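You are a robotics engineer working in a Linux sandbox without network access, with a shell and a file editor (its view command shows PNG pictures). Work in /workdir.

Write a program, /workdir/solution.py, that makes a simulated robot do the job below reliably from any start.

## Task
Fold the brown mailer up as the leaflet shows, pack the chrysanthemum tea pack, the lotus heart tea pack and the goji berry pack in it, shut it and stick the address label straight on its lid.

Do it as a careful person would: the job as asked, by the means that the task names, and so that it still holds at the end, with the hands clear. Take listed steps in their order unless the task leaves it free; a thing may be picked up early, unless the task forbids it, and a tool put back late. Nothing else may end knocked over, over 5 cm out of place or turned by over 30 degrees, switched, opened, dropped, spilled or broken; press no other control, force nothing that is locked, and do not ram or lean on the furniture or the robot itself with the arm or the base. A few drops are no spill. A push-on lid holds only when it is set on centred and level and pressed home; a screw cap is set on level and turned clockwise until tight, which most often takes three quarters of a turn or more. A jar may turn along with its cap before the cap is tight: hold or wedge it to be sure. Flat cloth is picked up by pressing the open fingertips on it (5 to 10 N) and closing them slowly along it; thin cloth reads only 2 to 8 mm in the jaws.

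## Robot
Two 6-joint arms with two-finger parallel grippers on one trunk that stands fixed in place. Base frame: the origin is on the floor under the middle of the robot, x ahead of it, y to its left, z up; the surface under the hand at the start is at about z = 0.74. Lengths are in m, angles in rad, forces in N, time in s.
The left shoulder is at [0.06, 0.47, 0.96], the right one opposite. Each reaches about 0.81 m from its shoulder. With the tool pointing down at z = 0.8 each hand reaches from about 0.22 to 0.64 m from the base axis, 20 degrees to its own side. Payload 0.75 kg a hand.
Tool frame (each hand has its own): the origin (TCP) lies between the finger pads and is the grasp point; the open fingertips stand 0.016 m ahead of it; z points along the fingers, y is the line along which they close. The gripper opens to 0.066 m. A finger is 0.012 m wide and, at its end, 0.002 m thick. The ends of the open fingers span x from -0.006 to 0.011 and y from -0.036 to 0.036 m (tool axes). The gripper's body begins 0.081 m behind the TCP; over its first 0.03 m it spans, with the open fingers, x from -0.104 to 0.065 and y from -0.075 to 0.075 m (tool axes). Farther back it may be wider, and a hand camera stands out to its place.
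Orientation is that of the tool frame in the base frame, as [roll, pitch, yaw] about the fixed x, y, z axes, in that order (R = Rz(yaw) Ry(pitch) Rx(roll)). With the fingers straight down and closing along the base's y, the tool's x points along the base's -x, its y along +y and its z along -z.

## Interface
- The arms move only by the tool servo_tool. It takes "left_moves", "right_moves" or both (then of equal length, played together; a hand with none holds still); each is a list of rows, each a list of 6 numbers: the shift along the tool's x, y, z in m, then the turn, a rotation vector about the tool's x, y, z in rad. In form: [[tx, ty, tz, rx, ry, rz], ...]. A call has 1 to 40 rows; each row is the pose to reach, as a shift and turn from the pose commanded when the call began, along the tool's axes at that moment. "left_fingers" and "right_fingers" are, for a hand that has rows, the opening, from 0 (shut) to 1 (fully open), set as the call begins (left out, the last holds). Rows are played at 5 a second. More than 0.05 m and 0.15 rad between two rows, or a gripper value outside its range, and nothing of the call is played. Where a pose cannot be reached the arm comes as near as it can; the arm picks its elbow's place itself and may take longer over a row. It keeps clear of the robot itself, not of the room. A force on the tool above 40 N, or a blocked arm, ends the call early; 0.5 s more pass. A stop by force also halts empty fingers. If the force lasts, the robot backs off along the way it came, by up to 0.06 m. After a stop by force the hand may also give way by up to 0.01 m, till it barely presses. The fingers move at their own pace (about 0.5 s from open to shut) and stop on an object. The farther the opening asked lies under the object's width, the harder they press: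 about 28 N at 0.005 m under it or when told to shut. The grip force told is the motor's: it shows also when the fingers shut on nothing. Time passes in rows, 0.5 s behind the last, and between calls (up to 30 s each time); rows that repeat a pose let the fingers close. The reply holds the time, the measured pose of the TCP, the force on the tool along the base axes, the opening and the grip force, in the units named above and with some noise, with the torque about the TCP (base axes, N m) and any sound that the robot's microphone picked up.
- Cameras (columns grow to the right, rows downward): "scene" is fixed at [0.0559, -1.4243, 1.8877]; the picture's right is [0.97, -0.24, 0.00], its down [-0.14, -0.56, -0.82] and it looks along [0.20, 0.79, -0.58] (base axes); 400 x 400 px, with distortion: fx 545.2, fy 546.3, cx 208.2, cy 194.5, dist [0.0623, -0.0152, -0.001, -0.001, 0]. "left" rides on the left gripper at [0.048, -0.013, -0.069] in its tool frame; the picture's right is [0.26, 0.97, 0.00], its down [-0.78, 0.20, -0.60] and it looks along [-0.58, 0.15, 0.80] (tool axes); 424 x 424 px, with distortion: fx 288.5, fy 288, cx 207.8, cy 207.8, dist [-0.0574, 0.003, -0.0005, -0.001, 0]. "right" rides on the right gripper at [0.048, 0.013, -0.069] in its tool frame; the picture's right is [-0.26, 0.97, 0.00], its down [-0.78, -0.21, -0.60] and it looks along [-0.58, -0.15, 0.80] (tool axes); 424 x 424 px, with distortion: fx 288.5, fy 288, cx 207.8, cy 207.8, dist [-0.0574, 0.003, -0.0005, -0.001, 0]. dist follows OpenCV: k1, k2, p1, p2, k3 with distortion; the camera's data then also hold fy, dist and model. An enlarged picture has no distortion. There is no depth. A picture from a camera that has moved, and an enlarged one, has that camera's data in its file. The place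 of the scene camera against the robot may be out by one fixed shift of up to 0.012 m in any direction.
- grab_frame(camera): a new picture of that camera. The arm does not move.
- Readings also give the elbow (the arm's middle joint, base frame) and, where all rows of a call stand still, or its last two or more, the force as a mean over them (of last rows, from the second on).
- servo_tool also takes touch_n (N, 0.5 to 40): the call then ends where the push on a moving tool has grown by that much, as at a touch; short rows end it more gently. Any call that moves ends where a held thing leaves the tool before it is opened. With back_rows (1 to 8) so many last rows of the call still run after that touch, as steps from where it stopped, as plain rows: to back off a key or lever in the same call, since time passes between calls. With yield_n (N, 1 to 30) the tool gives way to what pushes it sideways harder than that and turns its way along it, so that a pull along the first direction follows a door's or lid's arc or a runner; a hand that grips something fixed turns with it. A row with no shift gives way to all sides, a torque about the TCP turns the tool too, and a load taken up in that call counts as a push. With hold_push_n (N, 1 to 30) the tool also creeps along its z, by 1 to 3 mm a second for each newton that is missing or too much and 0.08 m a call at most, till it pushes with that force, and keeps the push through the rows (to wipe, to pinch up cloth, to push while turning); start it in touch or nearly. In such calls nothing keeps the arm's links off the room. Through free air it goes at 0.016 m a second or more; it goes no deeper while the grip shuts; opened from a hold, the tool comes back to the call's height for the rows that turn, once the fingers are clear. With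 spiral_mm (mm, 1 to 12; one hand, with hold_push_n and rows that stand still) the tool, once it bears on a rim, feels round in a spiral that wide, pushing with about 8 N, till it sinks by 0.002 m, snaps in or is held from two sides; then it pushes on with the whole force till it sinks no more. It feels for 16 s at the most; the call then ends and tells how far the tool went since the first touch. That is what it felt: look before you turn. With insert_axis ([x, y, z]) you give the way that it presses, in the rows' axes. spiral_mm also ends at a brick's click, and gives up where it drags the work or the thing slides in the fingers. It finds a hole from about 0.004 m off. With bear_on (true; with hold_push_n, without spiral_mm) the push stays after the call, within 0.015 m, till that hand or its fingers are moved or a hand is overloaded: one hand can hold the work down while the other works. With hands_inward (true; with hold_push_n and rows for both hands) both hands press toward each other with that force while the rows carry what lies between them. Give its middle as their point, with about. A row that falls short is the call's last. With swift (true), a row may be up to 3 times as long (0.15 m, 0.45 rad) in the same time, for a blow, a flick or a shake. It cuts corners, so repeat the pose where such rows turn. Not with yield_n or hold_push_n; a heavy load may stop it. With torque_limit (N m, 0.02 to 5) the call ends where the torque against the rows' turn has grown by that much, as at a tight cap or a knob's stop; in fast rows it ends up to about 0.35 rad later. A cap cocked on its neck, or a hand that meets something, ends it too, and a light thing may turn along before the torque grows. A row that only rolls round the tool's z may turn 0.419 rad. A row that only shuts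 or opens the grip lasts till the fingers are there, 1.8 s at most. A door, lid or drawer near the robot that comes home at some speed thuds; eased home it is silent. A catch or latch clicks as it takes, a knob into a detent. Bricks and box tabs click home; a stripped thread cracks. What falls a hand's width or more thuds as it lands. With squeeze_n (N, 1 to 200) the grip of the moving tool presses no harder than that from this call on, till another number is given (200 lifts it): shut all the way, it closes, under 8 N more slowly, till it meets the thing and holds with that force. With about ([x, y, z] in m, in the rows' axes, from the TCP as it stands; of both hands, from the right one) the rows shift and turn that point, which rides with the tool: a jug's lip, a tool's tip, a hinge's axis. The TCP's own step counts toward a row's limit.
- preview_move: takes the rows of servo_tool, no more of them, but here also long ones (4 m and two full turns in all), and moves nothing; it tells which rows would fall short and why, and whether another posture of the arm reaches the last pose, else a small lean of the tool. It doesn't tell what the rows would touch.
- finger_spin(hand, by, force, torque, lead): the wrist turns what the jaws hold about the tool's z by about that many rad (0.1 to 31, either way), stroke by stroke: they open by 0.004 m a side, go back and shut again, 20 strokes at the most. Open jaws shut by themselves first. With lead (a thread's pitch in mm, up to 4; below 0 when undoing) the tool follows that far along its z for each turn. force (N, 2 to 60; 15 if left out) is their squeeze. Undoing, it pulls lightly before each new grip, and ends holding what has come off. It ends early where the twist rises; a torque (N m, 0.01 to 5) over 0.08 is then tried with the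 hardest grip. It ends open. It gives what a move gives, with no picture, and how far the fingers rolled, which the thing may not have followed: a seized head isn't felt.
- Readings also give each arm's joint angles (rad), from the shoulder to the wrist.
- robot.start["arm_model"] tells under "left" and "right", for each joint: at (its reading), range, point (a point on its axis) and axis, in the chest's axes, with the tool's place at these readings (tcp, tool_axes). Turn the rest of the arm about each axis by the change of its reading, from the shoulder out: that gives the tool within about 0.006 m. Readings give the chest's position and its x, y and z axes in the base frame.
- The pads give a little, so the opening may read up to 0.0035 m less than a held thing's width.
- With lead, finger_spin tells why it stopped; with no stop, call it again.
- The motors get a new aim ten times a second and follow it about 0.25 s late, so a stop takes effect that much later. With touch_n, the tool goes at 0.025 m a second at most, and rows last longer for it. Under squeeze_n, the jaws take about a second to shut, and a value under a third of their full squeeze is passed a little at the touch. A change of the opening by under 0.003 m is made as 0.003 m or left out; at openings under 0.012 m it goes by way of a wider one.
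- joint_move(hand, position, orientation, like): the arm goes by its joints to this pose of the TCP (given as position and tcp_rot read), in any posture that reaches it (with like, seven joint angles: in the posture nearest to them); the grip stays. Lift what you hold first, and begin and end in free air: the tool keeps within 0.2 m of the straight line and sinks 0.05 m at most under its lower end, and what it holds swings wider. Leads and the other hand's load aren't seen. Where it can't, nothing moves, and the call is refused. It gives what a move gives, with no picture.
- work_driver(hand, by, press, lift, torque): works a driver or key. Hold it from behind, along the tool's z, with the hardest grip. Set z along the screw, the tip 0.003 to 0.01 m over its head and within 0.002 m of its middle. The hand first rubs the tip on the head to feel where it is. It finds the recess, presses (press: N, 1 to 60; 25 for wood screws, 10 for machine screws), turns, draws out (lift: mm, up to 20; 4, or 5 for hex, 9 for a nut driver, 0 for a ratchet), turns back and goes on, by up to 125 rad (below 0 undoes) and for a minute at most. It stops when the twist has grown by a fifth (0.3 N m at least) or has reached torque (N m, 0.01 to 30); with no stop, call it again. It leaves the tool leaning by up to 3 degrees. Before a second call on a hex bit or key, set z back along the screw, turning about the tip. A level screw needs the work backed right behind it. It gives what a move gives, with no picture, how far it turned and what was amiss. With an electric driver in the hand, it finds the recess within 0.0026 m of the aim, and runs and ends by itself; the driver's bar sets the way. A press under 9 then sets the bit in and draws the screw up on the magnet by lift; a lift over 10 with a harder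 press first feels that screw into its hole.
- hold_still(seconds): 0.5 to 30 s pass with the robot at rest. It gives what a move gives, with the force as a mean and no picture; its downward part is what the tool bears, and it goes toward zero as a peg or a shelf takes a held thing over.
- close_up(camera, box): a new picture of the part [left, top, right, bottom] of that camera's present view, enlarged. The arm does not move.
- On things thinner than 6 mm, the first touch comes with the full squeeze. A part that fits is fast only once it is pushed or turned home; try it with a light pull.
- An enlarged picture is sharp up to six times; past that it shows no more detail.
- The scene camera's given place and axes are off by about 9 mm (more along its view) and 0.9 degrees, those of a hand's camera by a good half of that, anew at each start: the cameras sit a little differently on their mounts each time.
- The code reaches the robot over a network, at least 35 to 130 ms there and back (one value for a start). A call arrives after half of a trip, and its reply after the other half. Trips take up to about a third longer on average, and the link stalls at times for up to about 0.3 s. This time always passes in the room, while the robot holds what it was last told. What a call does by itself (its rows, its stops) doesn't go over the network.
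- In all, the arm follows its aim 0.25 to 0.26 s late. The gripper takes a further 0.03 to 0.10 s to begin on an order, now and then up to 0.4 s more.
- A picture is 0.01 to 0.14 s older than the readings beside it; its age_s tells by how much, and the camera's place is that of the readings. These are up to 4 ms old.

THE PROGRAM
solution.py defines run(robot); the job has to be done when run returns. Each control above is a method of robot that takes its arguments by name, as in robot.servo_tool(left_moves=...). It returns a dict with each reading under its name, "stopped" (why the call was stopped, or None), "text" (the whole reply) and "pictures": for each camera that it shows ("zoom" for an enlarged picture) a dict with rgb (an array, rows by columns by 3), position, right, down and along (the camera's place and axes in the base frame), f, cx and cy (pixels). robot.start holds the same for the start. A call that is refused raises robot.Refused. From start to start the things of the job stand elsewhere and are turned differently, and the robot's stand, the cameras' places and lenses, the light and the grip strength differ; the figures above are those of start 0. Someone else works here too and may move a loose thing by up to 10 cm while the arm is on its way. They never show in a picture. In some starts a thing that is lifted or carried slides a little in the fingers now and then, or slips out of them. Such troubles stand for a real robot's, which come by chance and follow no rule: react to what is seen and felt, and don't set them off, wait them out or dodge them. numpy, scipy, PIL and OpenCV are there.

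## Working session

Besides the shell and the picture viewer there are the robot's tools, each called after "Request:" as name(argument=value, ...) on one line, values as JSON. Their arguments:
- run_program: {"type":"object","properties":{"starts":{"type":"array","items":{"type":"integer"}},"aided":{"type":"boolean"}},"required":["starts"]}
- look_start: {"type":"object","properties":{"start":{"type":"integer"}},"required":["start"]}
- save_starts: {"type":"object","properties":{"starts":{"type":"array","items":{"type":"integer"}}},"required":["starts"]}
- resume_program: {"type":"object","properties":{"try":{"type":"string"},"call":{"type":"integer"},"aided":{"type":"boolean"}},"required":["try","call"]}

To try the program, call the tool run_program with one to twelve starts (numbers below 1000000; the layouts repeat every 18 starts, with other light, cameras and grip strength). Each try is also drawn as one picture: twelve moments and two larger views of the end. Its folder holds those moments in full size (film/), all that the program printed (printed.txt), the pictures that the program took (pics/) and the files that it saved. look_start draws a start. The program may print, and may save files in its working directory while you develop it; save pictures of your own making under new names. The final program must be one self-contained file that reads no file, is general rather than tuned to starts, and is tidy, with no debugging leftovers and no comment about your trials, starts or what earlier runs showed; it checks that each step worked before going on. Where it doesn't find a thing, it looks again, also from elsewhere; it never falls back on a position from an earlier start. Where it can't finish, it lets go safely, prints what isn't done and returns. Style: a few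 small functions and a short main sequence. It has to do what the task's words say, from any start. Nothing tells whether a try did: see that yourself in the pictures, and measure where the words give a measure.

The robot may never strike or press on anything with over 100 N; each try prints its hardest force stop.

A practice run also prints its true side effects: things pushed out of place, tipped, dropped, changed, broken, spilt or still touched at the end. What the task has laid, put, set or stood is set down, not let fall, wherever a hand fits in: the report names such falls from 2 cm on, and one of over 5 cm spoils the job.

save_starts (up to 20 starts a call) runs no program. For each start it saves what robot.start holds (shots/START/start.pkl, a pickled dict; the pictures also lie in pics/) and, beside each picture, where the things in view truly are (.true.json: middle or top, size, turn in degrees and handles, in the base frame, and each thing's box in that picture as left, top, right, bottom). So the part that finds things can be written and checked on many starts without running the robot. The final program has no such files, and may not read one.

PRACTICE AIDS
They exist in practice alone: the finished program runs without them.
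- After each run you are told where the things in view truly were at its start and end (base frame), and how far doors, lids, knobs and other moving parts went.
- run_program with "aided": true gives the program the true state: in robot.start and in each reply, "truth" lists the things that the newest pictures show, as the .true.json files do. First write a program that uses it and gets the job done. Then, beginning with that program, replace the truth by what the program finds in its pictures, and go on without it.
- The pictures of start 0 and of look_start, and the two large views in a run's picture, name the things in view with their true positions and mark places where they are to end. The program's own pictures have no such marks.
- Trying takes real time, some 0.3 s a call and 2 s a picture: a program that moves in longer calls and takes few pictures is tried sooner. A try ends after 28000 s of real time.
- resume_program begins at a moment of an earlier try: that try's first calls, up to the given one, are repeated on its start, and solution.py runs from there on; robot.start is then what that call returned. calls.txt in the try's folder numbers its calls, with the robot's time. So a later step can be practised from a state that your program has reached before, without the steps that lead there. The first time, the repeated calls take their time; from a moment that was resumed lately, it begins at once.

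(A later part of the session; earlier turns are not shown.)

```bash
cd /workdir; ls -R runs/002_start4; head -c 6000 runs/002_start4/printed.txt; cat runs/002_start4/calls.txt; cat > mont.py <<'EOF'
import sys, numpy as np
from PIL import Image, ImageDraw
def mont(files,out,cols=3,size=400,label=True):
    rows=(len(files)+cols-1)//cols
    M=Image.new('RGB',(cols*size,rows*size))
    for i,f in enumerate(files):
        im=Image.open(f).convert('RGB'); w,h=im.size; s=size/max(w,h); im=im.resize((int(w*s),int(h*s)),Image.LANCZOS)
        if label: ImageDraw.Draw(im).text((3,3),f.split('/')[-1][:-4],fill=(255,0,0))
        M.paste(im,((i%cols)*size,(i//cols)*size))
    M.save(out)
if __name__=='__main__':
    mont(sys.argv[4:],sys.argv[1],int(sys.argv[2]),int(sys.argv[3]))
EOF
python3 mont.py pics/a.png 3 520 $(ls runs/002_start4/pics/*zoom*.png)
```

```text
runs/002_start4:
calls.txt
film
film.png
pics
printed.txt
solution.py

runs/002_start4/film:
00_0s.png
01_0s.png
02_0s.png
03_0s.png
04_0s.png
05_0s.png
06_1s.png
07_1s.png
08_1s.png
09_1s.png
10_1s.png
11_1s.png

runs/002_start4/pics:
000_left.json
000_left.png
000_right.json
000_right.png
000_scene.json
000_scene.png
001_zoom.json
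001_zoom.png
002_zoom.json
002_zoom.png
003_zoom.json
003_zoom.png
004_zoom.json
004_zoom.png
005_zoom.json
005_zoom.png
006_zoom.json
006_zoom.png
007_zoom.json
007_zoom.png
008_zoom.json
008_zoom.png
['stopped', 'text', 'clock', 'left_position', 'left_tcp_rot', 'left_ft_force', 'left_moment', 'left_width', 'left_gripper_force', 'left_joint angles', 'left_elbow', 'right_position', 'right_tcp_rot', 'right_ft_force', 'right_moment', 'right_width', 'right_gripper_force', 'right_joint angles', 'right_elbow', 'chest position', 'chest axes', 'truth', 'pictures', 'arm_model']
[{'name': 'brown mailer', 'centre': [0.327, 0.01, 0.741], 'size': [0.196, 0.118, 0.003], 'yaw': -65.0, 'tilt': 0, 'foot_top_z': [0.74, 0.743]}, {'name': 'chrysanthemum tea pack', 'centre': [0.429, 0.374, 0.756], 'size': [0.09, 0.045, 0.017], 'yaw': -33.0, 'tilt': 0, 'foot_top_z': [0.748, 0.765]}, {'name': 'brown mailer inside', 'top': [0.331, 0.011, 0.743], 'size': [0.152, 0.091], 'yaw': -65.0}, {'name': 'lotus heart tea pack', 'centre': [0.48, 0.445, 0.756], 'size': [0.09, 0.045, 0.017], 'yaw': -40.0, 'tilt': 0, 'foot_top_z': [0.748, 0.765]}, {'name': 'goji berry pack', 'centre': [0.532, 0.516, 0.756], 'size': [0.09, 0.045, 0.017], 'yaw': -34.0, 'tilt': 0, 'foot_top_z': [0.748, 0.765]}, {'name': 'address label', 'centre': [0.311, -0.344, 0.815], 'size': [0.06, 0.085, 0.0], 'yaw': -86.0, 'tilt': 0, 'foot_top_z': [0.814, 0.816]}, {'name': 'brown mailer front wall', 'centre': [0.245, -0.03, 0.741], 'moves': 'turns', 'axis': [-0.43, 0.9, 0.0], 'pivot': [0.274, -0.016, 0.741], 'now': 0.0, 'shut_open': [90.0, 0.0]}, {'name': 'brown mailer left front ear', 'centre': [0.194, 0.08, 0.741], 'handles': [[0.188, 0.101, 0.741]], 'moves': 'turns', 'axis': [0.9, 0.43, 0.0], 'pivot': [0.203, 0.056, 0.741], 'now': -0.0,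 'shut_open': [90.0, 0.0]}, {'name': 'brown mailer left outer wall', 'centre': [0.271, 0.128, 0.741], 'moves': 'turns', 'axis': [0.9, 0.43, 0.0], 'pivot': [0.285, 0.098, 0.741], 'now': 0.0, 'shut_open': [90.0, 0.0]}, {'name': 'brown mailer back wall', 'centre': [0.41, 0.049, 0.741], 'moves': 'turns', 'axis': [0.43, -0.9, 0.0], 'pivot': [0.381, 0.035, 0.741], 'now': -0.0, 'shut_open': [90.0, 0.0]}, {'name': 'brown mailer right front ear', 'centre': [0.298, -0.139, 0.741], 'handles': [[0.31, -0.156, 0.741]], 'moves': 'turns', 'axis': [-0.9, -0.43, 0.0], 'pivot': [0.285, -0.116, 0.741], 'now': -0.0, 'shut_open': [90.0, 0.0]}, {'name': 'brown mailer right outer wall', 'centre': [0.384, -0.109, 0.741], 'moves': 'turns', 'axis': [-0.9, -0.43, 0.0], 'pivot': [0.37, -0.079, 0.741], 'now': 0.0, 'shut_open': [90.0, 0.0]}, {'name': 'brown mailer left wall top', 'centre': [0.256, 0.16, 0.742], 'moves': 'turns', 'axis': [0.9, 0.43, 0.0], 'pivot': [0.257, 0.157, 0.742], 'now': -0.0, 'shut_open': [90.0, 0.0]}, {'name': 'brown mailer left back ear', 'centre': [0.357, 0.158, 0.741], 'handles': [[0.344, 0.175, 0.741]], 'moves': 'turns', 'axis': [0.9, 0.43, 0.0], 'pivot': [0.37, 0.135, 0.741], 'now': 0.0, 'shut_open': [90.0, 0.0]}, {'name': 'brown mailer right wall top', 'centre': [0.399, -0.141, 0.741], 'moves': 'turns', 'axis': [-0.9, -0.43, 0.0], 'pivot': [0.397, -0.138, 0.741], 'now': -0.0, 'shut_open': [90.0, 0.0]}, {'name': 'brown mailer right back ear', 'centre': [0.461, -0.061, 0.741], 'handles': [[0.466, -0.081, 0.741]], 'moves': 'turns', 'axis': [-0.9, -0.43, 0.0], 'pivot': [0.451, -0.036, 0.741], 'now': 0.0, 'shut_open': [90.0, 0.0]}]
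a {'position': array([0.1884, 0.9086, 1.3671]), 'right': array([-0.9617, -0.2742,  0.    ]), 'down': array([-0.1674,  0.5871, -0.792 ]), 'along': array([ 0.2172, -0.7617, -0.6105]), 'f': 1049.4, 'cx': 519.7, 'cy': 435.7, 'age_s': 0.031, 'rgb': (400, 400, 3)}
2.53 times; it has an f, cx and cy of its own
b {'position': array([0.1884, 0.9086, 1.3671]), 'right': array([-0.9617, -0.2742,  0.    ]), 'down': array([-0.1674,  0.5871, -0.792 ]), 'along': array([ 0.2172, -0.7617, -0.6105]), 'f': 2404.0, 'cx': 1131.0, 'cy': 937.6, 'age_s': 0.021, 'rgb': (400, 400, 3)}
5.81 times; it has an f, cx and cy of its own
c {'position': array([0.1884, 0.9086, 1.3671]), 'right': array([-0.9617, -0.2742,  0.    ]), 'down': array([-0.1674,  0.5871, -0.792 ]), 'along': array([ 0.2172, -0.7617, -0.6105]), 'f': 2389.6, 'cx': 787.9, 'cy': 993.0, 'age_s': 0.021, 'rgb': (400, 400, 3)}
5.77 times; it has an f, cx and cy of its own
d {'position': array([0.1884, 0.9086, 1.3671]), 'right': array([-0.9617, -0.2742,  0.    ]), 'down': array([-0.1674,  0.5871, -0.792 ]), 'along': array([ 0.2172, -0.7617, -0.6105]), 'f': 2389.6, 'cx': 1072.6, 'cy': 652.0, 'age_s': 0.021, 'rgb': (400, 400, 3)}
5.77 times; it has an f, cx and cy of its own
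e {'position': array([0.1884, 0.9086, 1.3671]), 'right': array([-0.9617, -0.2742,  0.    ]), 'down': array([-0.1674,  0.5871, -0.792 ]), 'along': array([ 0.2172, -0.7617, -0.6105]), 'f': 2383.9, 'cx': 731.9, 'cy': 766.6, 'age_s': 0.021, 'rgb': (400, 400, 3)}
5.76 times; it has an f, cx and cy of its own
f {'position': array([0.1884, 0.9086, 1.3671]), 'right': array([-0.9617, -0.2742,  0.    ]), 'down': array([-0.1674,  0.5871, -0.792 ]), 'along': array([ 0.2172, -0.7617, -0.6105]), 'f': 2383.9, 'cx': 902.6, 'cy': 595.9, 'age_s': 0.045, 'rgb': (400, 400, 3)}
5.76 times; it has an f, cx and cy of its own
g {'position': array([0.1884, 0.9086, 1.3671]), 'right': array([-0.9617, -0.2742,  0.    ]), 'down': array([-0.1674,  0.5871, -0.792 ]), 'along': array([ 0.2172, -0.7617, -0.6105]), 'f': 977.2, 'cx': 183.9, 'cy': 222.0, 'age_s': 0.035, 'rgb': (400, 400, 3)}
2.36 times; it has an f, cx and cy of its own
h {'position': array([0.1884, 0.9086, 1.3671]), 'right': array([-0.9617, -0.2742,  0.    ]), 'down': array([-0.1674,  0.5871, -0.792 ]), 'along': array([ 0.2172, -0.7617, -0.6105]), 'f': 2375.3, 'cx': -152.8, 'cy': 765.8, 'age_s': 0.028, 'rgb': (400, 400, 3)}
5.74 times; it has an f, cx and cy of its own
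1 0.1 s close_up
2 0.2 s close_up
3 0.3 s close_up
4 0.4 s close_up
5 0.5 s close_up
6 0.6 s close_up
7 0.7 s close_up
8 0.9 s close_up
```

View /workdir/pics/a.png

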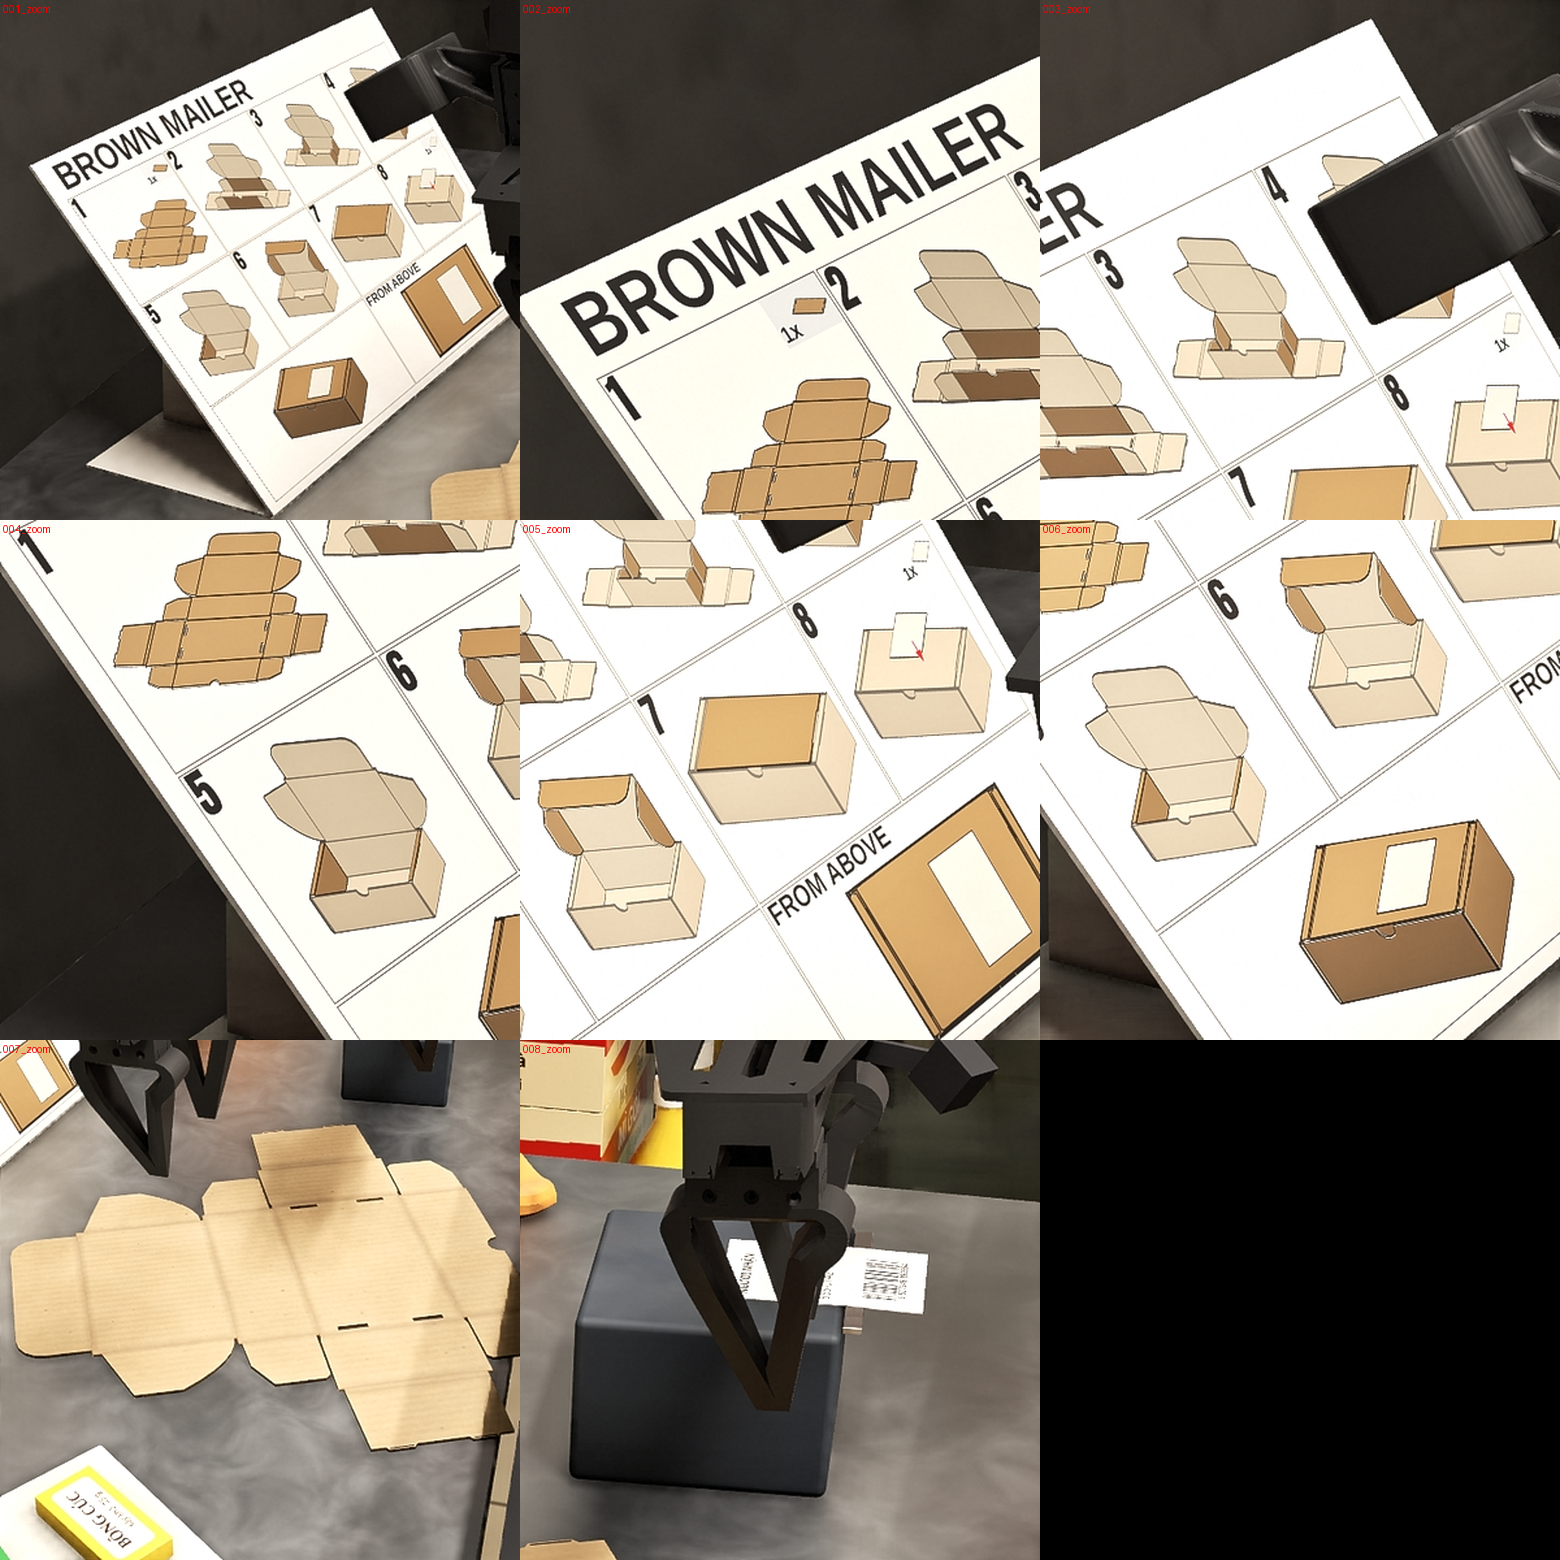

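```bash
cd /workdir; cat > geo.py <<'EOF'
import json, numpy as np, collections
P=collections.defaultdict(lambda: collections.defaultdict(list))
for s in range(18):
    T={}
    for cam in ['scene','left','right']:
        for t in json.load(open(f'shots/{s}/pics/000_{cam}.true.json'))['things']: T[t['name']]=t
    m=T['brown mailer']; a=np.radians(m['yaw']+90); R=np.array([[np.cos(a),np.sin(a),0],[-np.sin(a),np.cos(a),0],[0,0,1]])
    c=np.array(m['centre']); c[2]=0.74
    for n,t in T.items():
        if not n.startswith('brown'): continue
        for k in ['centre','pivot','top']:
            if k in t: P[n][k].append(R@(np.array(t[k])-c))
        if 'axis' in t: P[n]['axis'].append(R@np.array(t['axis'])/1000)
        if 'handles' in t: P[n]['handle'].append(R@(np.array(t['handles'][0])-c))
        if 'shut_open' in t: P[n]['so'].append(np.array(t['shut_open'])/1000)
for n in sorted(P):
    print(n[13:],len(P[n]['centre']),{k:np.round(np.mean(v,0)*1000,1).tolist() for k,v in P[n].items() if len(v)})
EOF
python3 geo.py; python3 mont.py pics/a.png 3 424 shots/{1,2,3,4,5,6,7,8,9}/pics/000_right.png
```

```text
 18 {'centre': [0.0, 0.0, 1.0]}
back wall 16 {'centre': [91.5, 0.3, 1.0], 'pivot': [58.8, 0.2, 1.0], 'axis': [0.0, -1.0, 0.0], 'so': [90.0, 0.0]}
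front wall 18 {'centre': [-91.4, -0.4, 1.0], 'pivot': [-59.3, -0.3, 1.0], 'axis': [-0.0, 1.0, 0.0], 'so': [90.0, 0.0]}
inside 0 {'top': [3.8, 0.1, 3.0]}
left back ear 12 {'centre': [89.6, 121.6, 1.0], 'pivot': [91.8, 95.2, 1.0], 'axis': [1.0, 0.0, 0.0], 'handle': [85.5, 142.2, 1.0], 'so': [90.0, 0.0]}
left front ear 8 {'centre': [-90.8, 120.5, 1.0], 'pivot': [-92.6, 94.4, 1.0], 'axis': [1.0, 0.0, 0.0], 'handle': [-86.9, 141.6, 1.0], 'so': [90.0, 0.0]}
left inner wall 10 {'centre': [-1.0, 202.2, 2.0], 'pivot': [-0.7, 170.1, 2.0], 'axis': [1.0, 0.0, 0.0], 'handle': [-1.0, 226.5, 2.0], 'so': [90.0, 0.0]}
left lid wing 5 {'centre': [181.4, 111.7, 1.0], 'pivot': [179.4, 87.3, 1.0], 'axis': [1.0, 0.0, 0.0], 'handle': [193.4, 135.3, 1.0], 'so': [90.0, 0.0]}
left outer wall 12 {'centre': [-0.5, 131.1, 1.0], 'pivot': [-0.4, 98.2, 1.0], 'axis': [1.0, 0.0, 0.0], 'so': [90.0, 0.0]}
left wall top 6 {'centre': [-0.7, 166.8, 2.0], 'pivot': [-0.9, 163.4, 2.0], 'axis': [1.0, 0.0, 0.0], 'so': [90.0, 0.0]}
lid 4 {'centre': [181.3, 0.7, 1.0], 'pivot': [123.9, 0.6, 1.0], 'axis': [0.0, -1.0, 0.0], 'so': [90.0, 0.0]}
right back ear 14 {'centre': [90.6, -120.9, 1.0], 'pivot': [92.4, -94.5, 1.0], 'axis': [-1.0, -0.0, 0.0], 'handle': [86.6, -141.6, 1.0], 'so': [90.0, 0.0]}
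right front ear 16 {'centre': [-89.9, -121.6, 1.0], 'pivot': [-92.0, -95.3, 1.0], 'axis': [-1.0, -0.0, 0.0], 'handle': [-86.0, -142.3, 1.0], 'so': [90.0, 0.0]}
right inner wall 11 {'centre': [0.6, -202.2, 1.0], 'pivot': [0.6, -170.3, 1.0], 'axis': [-1.0, -0.0, 0.0], 'handle': [0.6, -226.6, 1.0], 'so': [90.0, 0.0]}
right lid wing 5 {'centre': [182.4, -110.5, 1.0], 'pivot': [180.2, -86.4, 1.0], 'axis': [-1.0, -0.0, 0.0], 'handle': [194.4, -134.3, 1.0], 'so': [90.0, 0.0]}
right outer wall 18 {'centre': [0.4, -131.1, 1.0], 'pivot': [0.4, -98.2, 1.0], 'axis': [-1.0, -0.0, 0.0], 'so': [90.0, 0.0]}
right wall top 17 {'centre': [0.5, -166.8, 1.0], 'pivot': [0.5, -163.3, 1.0], 'axis': [-1.0, -0.0, 0.0], 'so': [90.0, 0.0]}
```

View /workdir/pics/a.png

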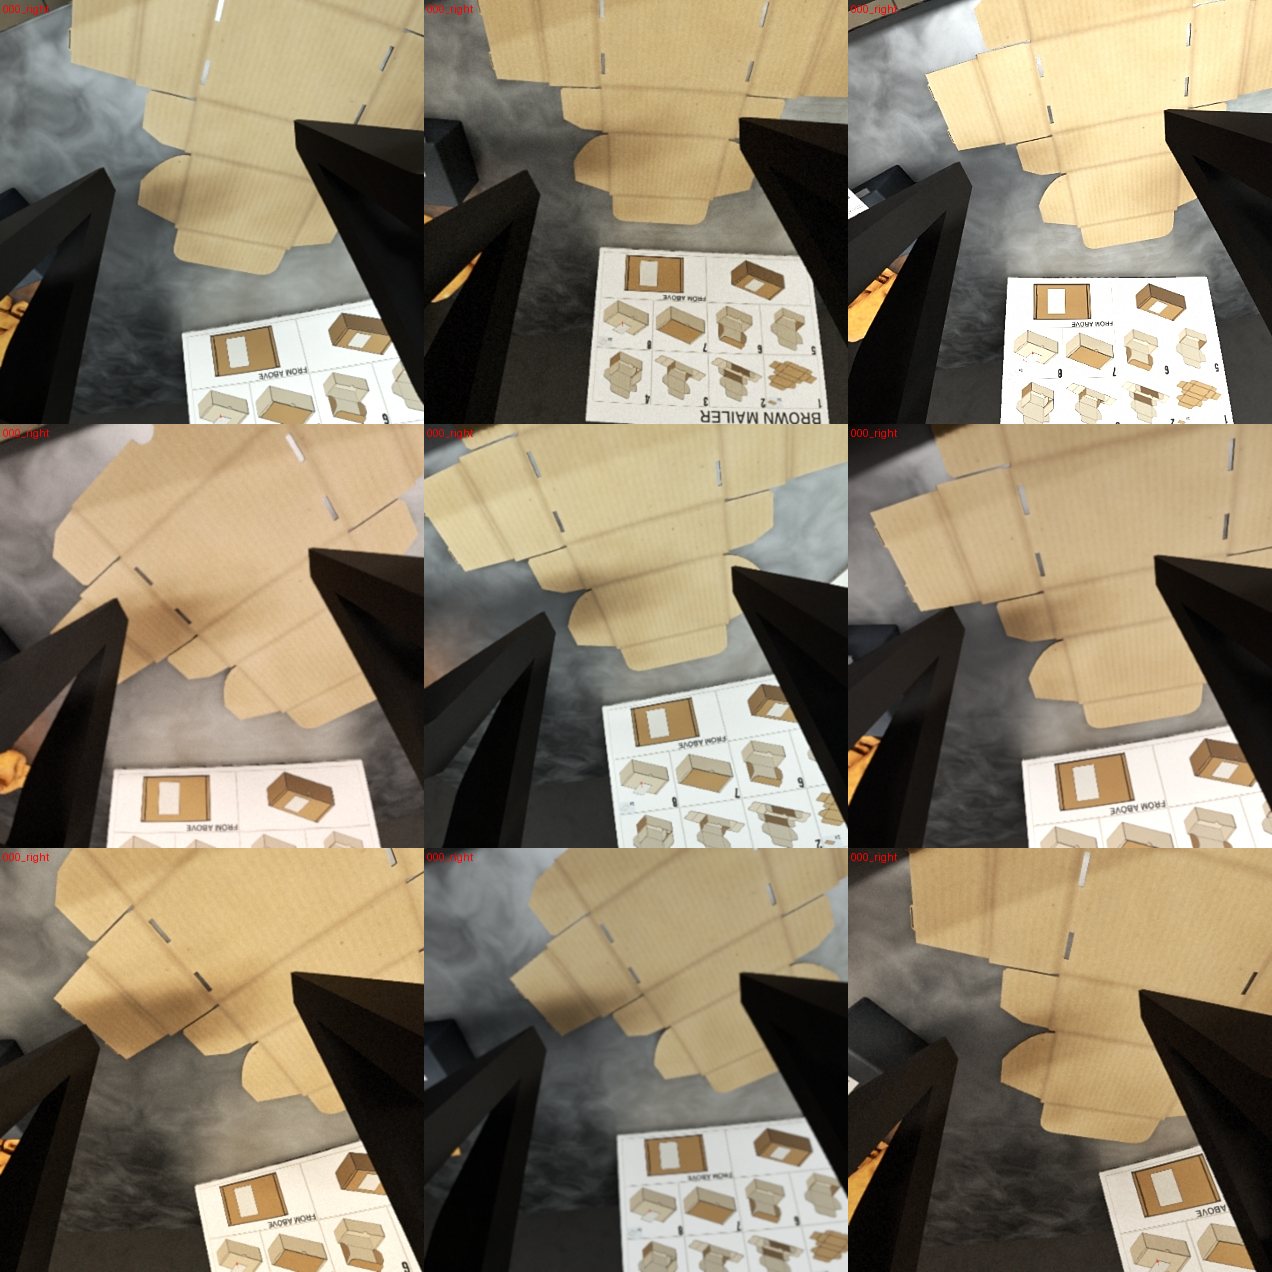

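```bash
cd /workdir; cat > solution.py <<'EOF'
import numpy as np, cv2, time, os
from scipy.spatial.transform import Rotation as Ro
def run(robot):
    s=robot.start
    print(os.getcwd(), [a for a in dir(robot) if not a.startswith('_')])
    t=time.time()
    r=robot.servo_tool(left_moves=[[0,0,0.03*i,0,0,0] for i in range(1,5)],right_moves=[[0,0,-0.02*i,0,0,0] for i in range(1,5)])
    print(time.time()-t, r.keys(), list(r['pictures'])); print(r['text']); print([x['name'] for x in r['truth']])
    t=time.time()
    r=robot.servo_tool(left_moves=[[0,0,0,0,0,0]]*3,left_fingers=0)
    print(time.time()-t, r.keys(), list(r['pictures'])); print(r['text'])
    t=time.time()
    r=robot.hold_still(seconds=0.5)
    print(time.time()-t, r.keys(), list(r['pictures'])); print(r['text']); print([x['name'] for x in r['truth']])
    t=time.time()
    r=robot.grab_frame(camera='left')
    print(time.time()-t, r.keys(), list(r['pictures'])); print(r['text']); print([x['name'] for x in r['truth']])
    r=robot.preview_move(left_moves=[[0,0,0.1,0,0,0],[-0.5,0,0.1,0,0,0]])
    print(r)
    def zoom(P,half):
        c=s['pictures']['scene']; d=np.array(P)-c['position']; z=d@c['along']
        u=c['cx']+c['f']*(d@c['right'])/z; v=c['cy']+c['f']*(d@c['down'])/z; h=half*c['f']/z
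        robot.close_up(camera='scene',box=[u-h,v-h,u+h,v+h])
    r=robot.hold_still(seconds=0.5)
    zoom(np.array(r['left_position'])+[0,0,0.09],0.15)
    zoom(np.array(r['left_position'])+[0,0,0.03],0.07)
    t=time.time()
    r=robot.servo_tool(left_moves=[[0,0,0,0,0,0.14*i] for i in range(1,13)])
    print(time.time()-t,r['text'])
    zoom(np.array(r['left_position'])+[0,0,0.09],0.15)
    zoom(np.array(r['left_position'])+[0,0,0.03],0.07)
    r=robot.servo_tool(left_moves=[[0,0,0,0,0,0]]*3,left_fingers=1)
    zoom(np.array(r['left_position'])+[0,0,0.09],0.15)
    zoom(np.array(r['left_position'])+[0,0,0.03],0.07)
    t=time.time()
    r=robot.servo_tool(left_moves=[[0,0,0,0,0,-0.04*i] for i in range(1,41)])
    print(time.time()-t,r['text'])
EOF
```

```text
(no output)
```

Request:
run_program(starts=[4], aided=true)

```text
start 4: the program ran to its end; ended at 19 s after 15 calls; force stops 0; side effects: none; picture: runs/003_start4/film.png
truly, at the start (base frame, m): brown mailer middle [0.327, 0.01, 0.741], turned -65.0 degrees; chrysanthemum tea pack middle [0.429, 0.374, 0.756], turned -33.0 degrees; brown mailer inside top [0.331, 0.011, 0.743], turned -65.0 degrees; lotus heart tea pack middle [0.48, 0.445, 0.756], turned -40.0 degrees; goji berry pack middle [0.532, 0.516, 0.756], turned -34.0 degrees; address label middle [0.311, -0.344, 0.815], turned -86.0 degrees; brown mailer front wall middle [0.245, -0.03, 0.741], turned to 0.0 degrees (shut 90.0, open 0.0); brown mailer left front ear middle [0.194, 0.08, 0.741], turned to -0.0 degrees (shut 90.0, open 0.0); brown mailer left outer wall middle [0.271, 0.128, 0.741], turned to 0.0 degrees (shut 90.0, open 0.0); brown mailer back wall middle [0.41, 0.049, 0.741], turned to -0.0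 degrees (shut 90.0, open 0.0); brown mailer right front ear middle [0.298, -0.139, 0.741], turned to -0.0 degrees (shut 90.0, open 0.0); brown mailer right outer wall middle [0.384, -0.109, 0.741], turned to 0.0 degrees (shut 90.0, open 0.0); brown mailer left wall top middle [0.256, 0.16, 0.742], turned to -0.0 degrees (shut 90.0, open 0.0); brown mailer left back ear middle [0.357, 0.158, 0.741], turned to 0.0 degrees (shut 90.0, open 0.0); brown mailer right wall top middle [0.399, -0.141, 0.741], turned to -0.0 degrees (shut 90.0, open 0.0); brown mailer right back ear middle [0.461, -0.061, 0.741], turned to 0.0 degrees (shut 90.0, open 0.0)
truly, at the end (base frame, m): brown mailer middle [0.327, 0.01, 0.741], turned -65.0 degrees; chrysanthemum tea pack middle [0.429, 0.374, 0.756], turned -33.0 degrees; brown mailer inside top [0.331, 0.011, 0.743], turned -65.0 degrees; lotus heart tea pack middle [0.48, 0.445, 0.756], turned -40.0 degrees; goji berry pack middle [0.532, 0.516, 0.756], turned -34.0 degrees; address label middle [0.311, -0.344, 0.815], turned -86.0 degrees; tea board middle [0.48, 0.445, 0.744], turned -36.0 degrees; brown mailer left lid wing middle [0.444, 0.188, 0.741], turned to 0.0 degrees (shut 90.0, open 0.0); brown mailer left back ear middle [0.357, 0.158, 0.741], turned to 0.0 degrees (shut 90.0, open 0.0); brown mailer left inner wall middle [0.24, 0.192, 0.742], turned to -0.0 degrees (shut 90.0, open 0.0); brown mailer left wall top middle [0.256, 0.16, 0.742], turned to -0.0 degrees (shut 90.0, open 0.0); brown mailer front wall middle [0.245, -0.03, 0.741], turned to 0.0 degrees (shut 90.0, open 0.0); brown mailer left outer wall middle [0.271, 0.128, 0.741], turned to 0.0 degrees (shut 90.0, open 0.0); brown mailer left front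 ear middle [0.194, 0.08, 0.741], turned to -0.0 degrees (shut 90.0, open 0.0); brown mailer back wall middle [0.41, 0.049, 0.741], turned to -0.0 degrees (shut 90.0, open 0.0); brown mailer right front ear middle [0.298, -0.139, 0.741], turned to -0.0 degrees (shut 90.0, open 0.0)
truly, parts that move: brown mailer front wall turns from 90 (shut) to 0 (open) degrees: 0 at the start, 0 to 0 on the way, 0 at the end; brown mailer left front ear turns from 90 (shut) to 0 (open) degrees: -0 at the start, -0 to -0 on the way, -0 at the end; brown mailer left outer wall turns from 90 (shut) to 0 (open) degrees: 0 at the start, 0 to 0 on the way, 0 at the end; brown mailer back wall turns from 90 (shut) to 0 (open) degrees: -0 at the start, -0 to -0 on the way, -0 at the end; brown mailer right front ear turns from 90 (shut) to 0 (open) degrees: -0 at the start, -0 to -0 on the way, -0 at the end; brown mailer right outer wall turns from 90 (shut) to 0 (open) degrees: 0 at the start, 0 to 0 on the way, 0 at the end; brown mailer left wall top turns from 90 (shut) to 0 (open) degrees: -0 at the start, -0 to -0 on the way, -0 at the end; brown mailer left back ear turns from 90 (shut) to 0 (open) degrees: 0 at the start, 0 to 0 on the way, 0 at the end
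urns', 'axis': [-0.43, 0.9, 0.0], 'pivot': [0.274, -0.016, 0.741], 'now': 0.0, 'shut_open': [90.0, 0.0]}, {'name': 'brown mailer left outer wall', 'centre': [0.271, 0.128, 0.741], 'moves': 'turns', 'axis': [0.9, 0.43, 0.0], 'pivot': [0.285, 0.098, 0.741], 'now': 0.0, 'shut_open': [90.0, 0.0]}, {'name': 'brown mailer left front ear', 'centre': [0.194, 0.08, 0.741], 'handles': [[0.188, 0.101, 0.741]], 'moves': 'turns', 'axis': [0.9, 0.43, 0.0], 'pivot': [0.203, 0.056, 0.741], 'now': -0.0, 'shut_open': [90.0, 0.0]}, {'name': 'brown mailer back wall', 'centre': [0.41, 0.049, 0.741], 'moves': 'turns', 'axis': [0.43, -0.9, 0.0], 'pivot': [0.381, 0.035, 0.741], 'now': -0.0, 'shut_open': [90.0, 0.0]}, {'name': 'brown mailer right front ear', 'centre': [0.298, -0.139, 0.741], 'handles': [[0.31, -0.156, 0.741]], 'moves': 'turns', 'axis': [-0.9, -0.43, 0.0], 'pivot': [0.285, -0.116, 0.741], 'now': -0.0, 'shut_open': [90.0, 0.0]}], 'pictures': {}}
3.3888721466064453 clock: 8.7
left_position: [0.3765, 0.3399, 0.9261]
left_tcp_rot: [-3.136, 0.0, 1.466]
left_ft_force: [0.3, -0.5, 1.2]
left_moment: [0.08, 0.12, 0.03]
left_width: 0.0
left_gripper_force: 16.2
left_joint angles: [0.391, 0.047, 0.0, 1.976, 0.0, 1.124, -1.286]
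left_elbow: [0.128, 0.4421, 1.257]
right_position: [0.29, 0.008, 1.0356]
right_tcp_rot: [-3.136, 0.0, -3.14]
right_ft_force: [-2.6, -5.2, -2.8]
right_moment: [0.09, -0.02, 0.0]
right_width: 0.066
right_gripper_force: 0.0
right_joint angles: [1.122, 0.742, 0.0, 0.51, -0.002, 1.895, 1.121]
right_elbow: [0.167, -0.248, 1.141]
left joints allow a turn about the tool's z of: [1.745, -4.363]
chest position: [0.0001, -0.0001, 0.9599]
chest axes: [[1.0, 0.0, 0.0], [0.0, 1.0, 0.0], [0.0, 0.0, 1.0]]
8.78607177734375 clock: 19.2
left_position: [0.3763, 0.3395, 0.9251]
left_tcp_rot: [3.14, -0.005, 3.053]
left_ft_force: [-0.9, 0.7, -0.3]
left_moment: [0.01, -0.04, -0.02]
left_width: 0.066
left_gripper_force: 0.0
left_joint angles: [0.391, 0.047, 0.0, 1.977, 0.0, 1.124, 0.3]
left_elbow: [0.128, 0.4421, 1.257]
right_position: [0.2905, 0.0081, 1.0349]
right_tcp_rot: [-3.136, 0.0, -3.14]
right_ft_force: [-2.2, -3.4, -1.5]
right_moment: [0.07, -0.02, 0.0]
right_width: 0.066
right_gripper_force: 0.0
right_joint angles: [1.122, 0.745, 0.0, 0.506, -0.002, 1.897, 1.121]
right_elbow: [0.1669, -0.2471, 1.1401]
left joints allow a turn about the tool's z of: [3.316, -2.618]
chest position: [0.0001, -0.0001, 0.9599]
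chest axes: [[1.0, 0.0, 0.0], [0.0, 1.0, 0.0], [0.0, 0.0, 1.0]]
```

```bash
cd /workdir; grep -v "^chest\|elbow" runs/003_start4/printed.txt | cut -c1-400 | head -70; cat runs/003_start4/calls.txt; ls runs/003_start4/pics | grep png;  python3 mont.py pics/a.png 3 450 $(ls runs/003_start4/pics/*zoom*.png)
```

```text
/workdir/runs/003_start4 ['Refused', 'start']
clock: 1.5
left_position: [0.378, 0.3389, 0.9309]
left_tcp_rot: [3.14, 0.003, 3.138]
left_ft_force: [0.6, -0.5, 2.0]
left_moment: [0.06, 0.11, 0.0]
left_width: 0.066
left_gripper_force: 0.1
left_joint angles: [0.393, 0.04, 0.0, 1.965, -0.003, 1.133, 0.391]
right_position: [0.2895, 0.0076, 1.0351]
right_tcp_rot: [-3.136, -0.002, -3.14]
right_ft_force: [-4.7, -10.3, -5.3]
right_moment: [0.14, -0.01, 0.0]
right_width: 0.066
right_gripper_force: 0.0
right_joint angles: [1.122, 0.737, 0.0, 0.52, 0.0, 1.89, 1.121]
left joints allow a turn about the tool's z of: [3.316, -2.618]
right joints allow a turn about the tool's z of: [1.92, -4.189]
['brown mailer', 'chrysanthemum tea pack', 'brown mailer inside', 'lotus heart tea pack', 'goji berry pack', 'address label', 'tea board', 'brown mailer left lid wing', 'brown mailer left back ear', 'brown mailer left inner wall', 'brown mailer left wall top', 'brown mailer front wall', 'brown mailer left outer wall', 'brown mailer left front ear', 'brown mailer back wall', 'brown mailer right fro
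clock: 3.1
left_position: [0.3781, 0.3393, 0.9287]
left_tcp_rot: [-3.142, -0.001, 3.136]
left_ft_force: [-1.1, 0.6, 0.8]
left_mean force: [-0.7, 0.08, 1.41]
left_moment: [-0.09, -0.08, -0.01]
left_width: 0.0
left_gripper_force: 16.1
left_joint angles: [0.391, 0.045, 0.0, 1.969, 0.0, 1.131, 0.386]
right_position: [0.2897, 0.0078, 1.0355]
right_tcp_rot: [-3.136, 0.0, -3.14]
right_ft_force: [-3.2, -9.8, -3.6]
right_mean force: [-4.91, -10.02, -4.6]
right_moment: [0.15, -0.04, 0.01]
right_width: 0.066
right_gripper_force: 0.0
right_joint angles: [1.122, 0.74, 0.0, 0.513, -0.002, 1.894, 1.121]
left joints allow a turn about the tool's z of: [3.316, -2.618]
clock: 4.2
left_position: [0.378, 0.3393, 0.9285]
left_tcp_rot: [-3.142, -0.001, 3.138]
left_ft_force: [-0.5, 0.7, 1.4]
left_mean force: [-0.87, 0.49, 0.89]
left_moment: [-0.02, -0.1, 0.0]
left_width: 0.0
left_gripper_force: 16.9
left_joint angles: [0.391, 0.045, 0.0, 1.969, 0.0, 1.131, 0.386]
right_position: [0.2898, 0.0079, 1.0356]
right_tcp_rot: [-3.136, 0.0, -3.14]
right_ft_force: [-2.9, -8.4, -4.3]
right_mean force: [-4.36, -8.99, -3.87]
right_moment: [0.12, -0.04, 0.0]
right_width: 0.066
right_gripper_force: 0.0
right_joint angles: [1.122, 0.74, 0.0, 0.511, -0.002, 1.894, 1.121]
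['brown mailer', 'chrysanthemum tea pack', 'brown mailer inside', 'lotus heart tea pack', 'goji berry pack', 'address label', 'tea board', 'brown mailer left lid wing', 'brown mailer left back ear', 'brown mailer left inner wall', 'brown mailer left wall top', 'brown mailer front wall', 'brown mailer left outer wall', 'brown mailer left front ear', 'brown mailer back wall', 'brown mailer right fro
0.6105008125305176 dict_keys(['stopped', 'text', 'taken', 'truth', 'pictures']) ['left']
taken
['brown mailer', 'chrysanthemum tea pack', 'brown mailer inside', 'lotus heart tea pack', 'goji berry pack', 'address label', 'tea board', 'brown mailer left lid wing', 'brown mailer left back ear', 'brown mailer left inner wall', 'brown mailer left wall top', 'brown mailer front wall', 'brown mailer left outer wall', 'brown mailer left front ear', 'brown mailer back wall', 'brown mailer right fro
{'stopped': None, 'text': 'left hand would fall short: row 2 (row 2: joint 2 at its end (1 is at the shoulder); short by 0.23 m and 0.0 rad; no clear posture reaches the last pose from here)', 'left hand would fall short': 'row 2 (row 2: joint 2 at its end (1 is at the shoulder); short by 0.23 m and 0.0 rad; no clear posture reaches the last pose from here)', 'truth': [{'name': 'brown mailer', 'ce
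3.3888721466064453 clock: 8.7
left_position: [0.3765, 0.3399, 0.9261]
left_tcp_rot: [-3.136, 0.0, 1.466]
left_ft_force: [0.3, -0.5, 1.2]
left_moment: [0.08, 0.12, 0.03]
left_width: 0.0
left_gripper_force: 16.2
left_joint angles: [0.391, 0.047, 0.0, 1.976, 0.0, 1.124, -1.286]
right_position: [0.29, 0.008, 1.0356]
right_tcp_rot: [-3.136, 0.0, -3.14]
right_ft_force: [-2.6, -5.2, -2.8]
1 1.5 s servo_tool
2 3.1 s servo_tool
3 4.2 s hold_still
4 4.3 s grab_frame
5 4.4 s preview_move
6 5.5 s hold_still
7 5.5 s close_up
8 5.7 s close_up
9 8.7 s servo_tool
10 8.7 s close_up
11 8.8 s close_up
12 10.4 s servo_tool
13 10.5 s close_up
14 10.6 s close_up
15 19.2 s servo_tool
000_left.png
000_right.png
000_scene.png
004_left.png
008_zoom.png
009_zoom.png
011_zoom.png
012_zoom.png
014_zoom.png
016_zoom.png
```

View /workdir/pics/a.png

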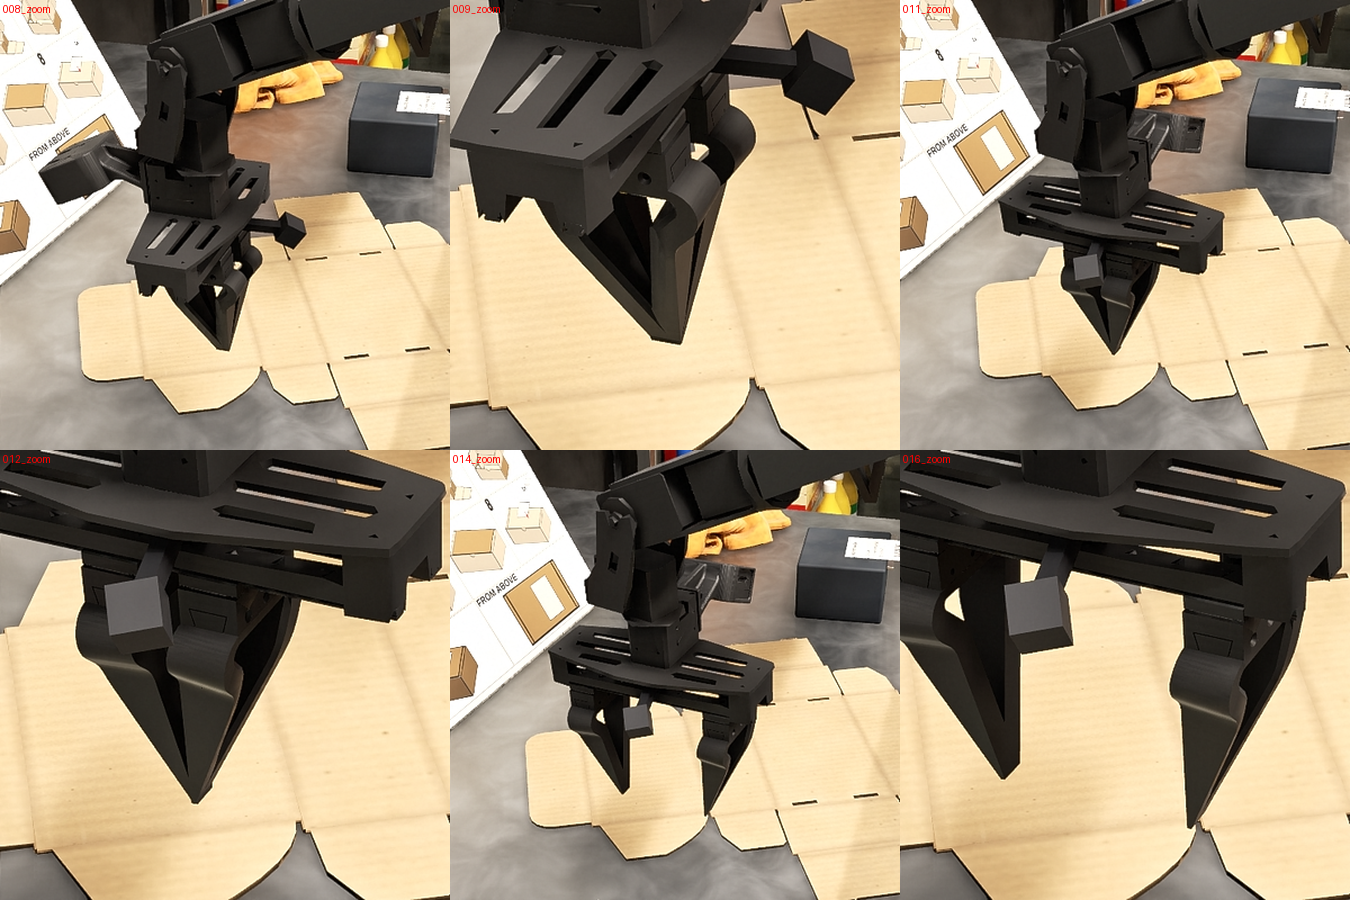

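```bash
cd /workdir; mkdir -p dev; cat > dev/kin0.py <<'EOF'
import pickle, numpy as np
from scipy.spatial.transform import Rotation as Ro
np.set_printoptions(precision=4,suppress=True)
for s in [0,4,9]:
  d=pickle.load(open(f'shots/{s}/start.pkl','rb'))
  for h in ['left','right']:
    m=d['arm_model'][h]
    P=np.array(m['point']);A=np.array(m['axis']);q=np.array(m['at']);tcp=np.array(m['tcp']);R=np.array(m['tool_axes']).T
    for i in range(7):
        if i==2: continue
        r=Ro.from_rotvec(-q[i]*A[i]/np.linalg.norm(A[i])).as_matrix(); p=P[i].copy()
        P[i+1:]=(P[i+1:]-p)@r.T+p; A[i+1:]=A[i+1:]@r.T; tcp=r@(tcp-p)+p; R=r@R
    print(h,'P',P.round(4).tolist(),'\nA',A.round(3).tolist(),'\n',tcp,R.round(3).tolist())
EOF
python3 dev/kin0.py | head -12
```

```text
left P [[0.06, 0.47, -0.0481], [0.06, 0.47, 0.0], [0.06, 0.47, 0.0], [0.1195, 0.47, 0.3], [0.1195, 0.47, 0.5001], [0.1196, 0.47, 0.6], [0.1195, 0.47, 0.7047]] 
A [[0.0, 0.0, -1.0], [0.0, 1.0, 0.0], [0.0, 0.0, 0.0], [0.0, 1.0, 0.0], [-0.0, -0.0, -1.0], [0.0, 1.0, 0.0], [-0.0, 0.0, -1.0]] 
 [0.1194 0.47   0.7998] [[1.0, 0.001, -0.001], [-0.001, 1.0, -0.0], [0.001, 0.0, 1.0]]
right P [[0.06, -0.47, -0.048], [0.06, -0.47, 0.0], [0.06, -0.47, 0.0], [0.1196, -0.47, 0.3], [0.1196, -0.47, 0.5], [0.1196, -0.47, 0.5999], [0.1196, -0.47, 0.7047]] 
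A [[0.0, 0.0, 1.0], [0.0, 1.0, 0.0], [0.0, 0.0, 0.0], [0.0, 1.0, -0.0], [0.0, 0.0, 1.0], [0.0, 1.0, 0.0], [0.0, 0.0, 1.0]] 
 [ 0.1196 -0.47    0.7997] [[1.0, -0.001, -0.001], [0.001, 1.0, 0.0], [0.001, -0.0, 1.0]]
left P [[0.06, 0.47, -0.048], [0.06, 0.47, 0.0], [0.06, 0.47, 0.0], [0.1195, 0.47, 0.3], [0.1194, 0.4701, 0.5], [0.1194, 0.47, 0.6], [0.1195, 0.47, 0.7047]] 
A [[0.0, 0.0, -1.0], [-0.0, 1.0, 0.0], [0.0, 0.0, 0.0], [-0.0, 1.0, 0.0], [-0.0, -0.0, -1.0], [-0.0, 1.0, -0.0], [0.0, -0.0, -1.0]] 
 [0.1194 0.47   0.7997] [[1.0, 0.001, -0.001], [-0.001, 1.0, 0.0], [0.001, -0.0, 1.0]]
right P [[0.06, -0.47, -0.0481], [0.06, -0.47, -0.0], [0.06, -0.47, -0.0], [0.1195, -0.4701, 0.3], [0.1195, -0.47, 0.5], [0.1195, -0.47, 0.6], [0.1195, -0.47, 0.7048]] 
A [[0.0, 0.0, 1.0], [0.0, 1.0, 0.0], [0.0, 0.0, 0.0], [0.0, 1.0, -0.0], [-0.0, -0.0, 1.0], [-0.0, 1.0, 0.0], [-0.0, -0.0, 1.0]] 
 [ 0.1194 -0.47    0.7998] [[1.0, -0.001, -0.001], [0.001, 1.0, -0.0], [0.001, 0.0, 1.0]]
```

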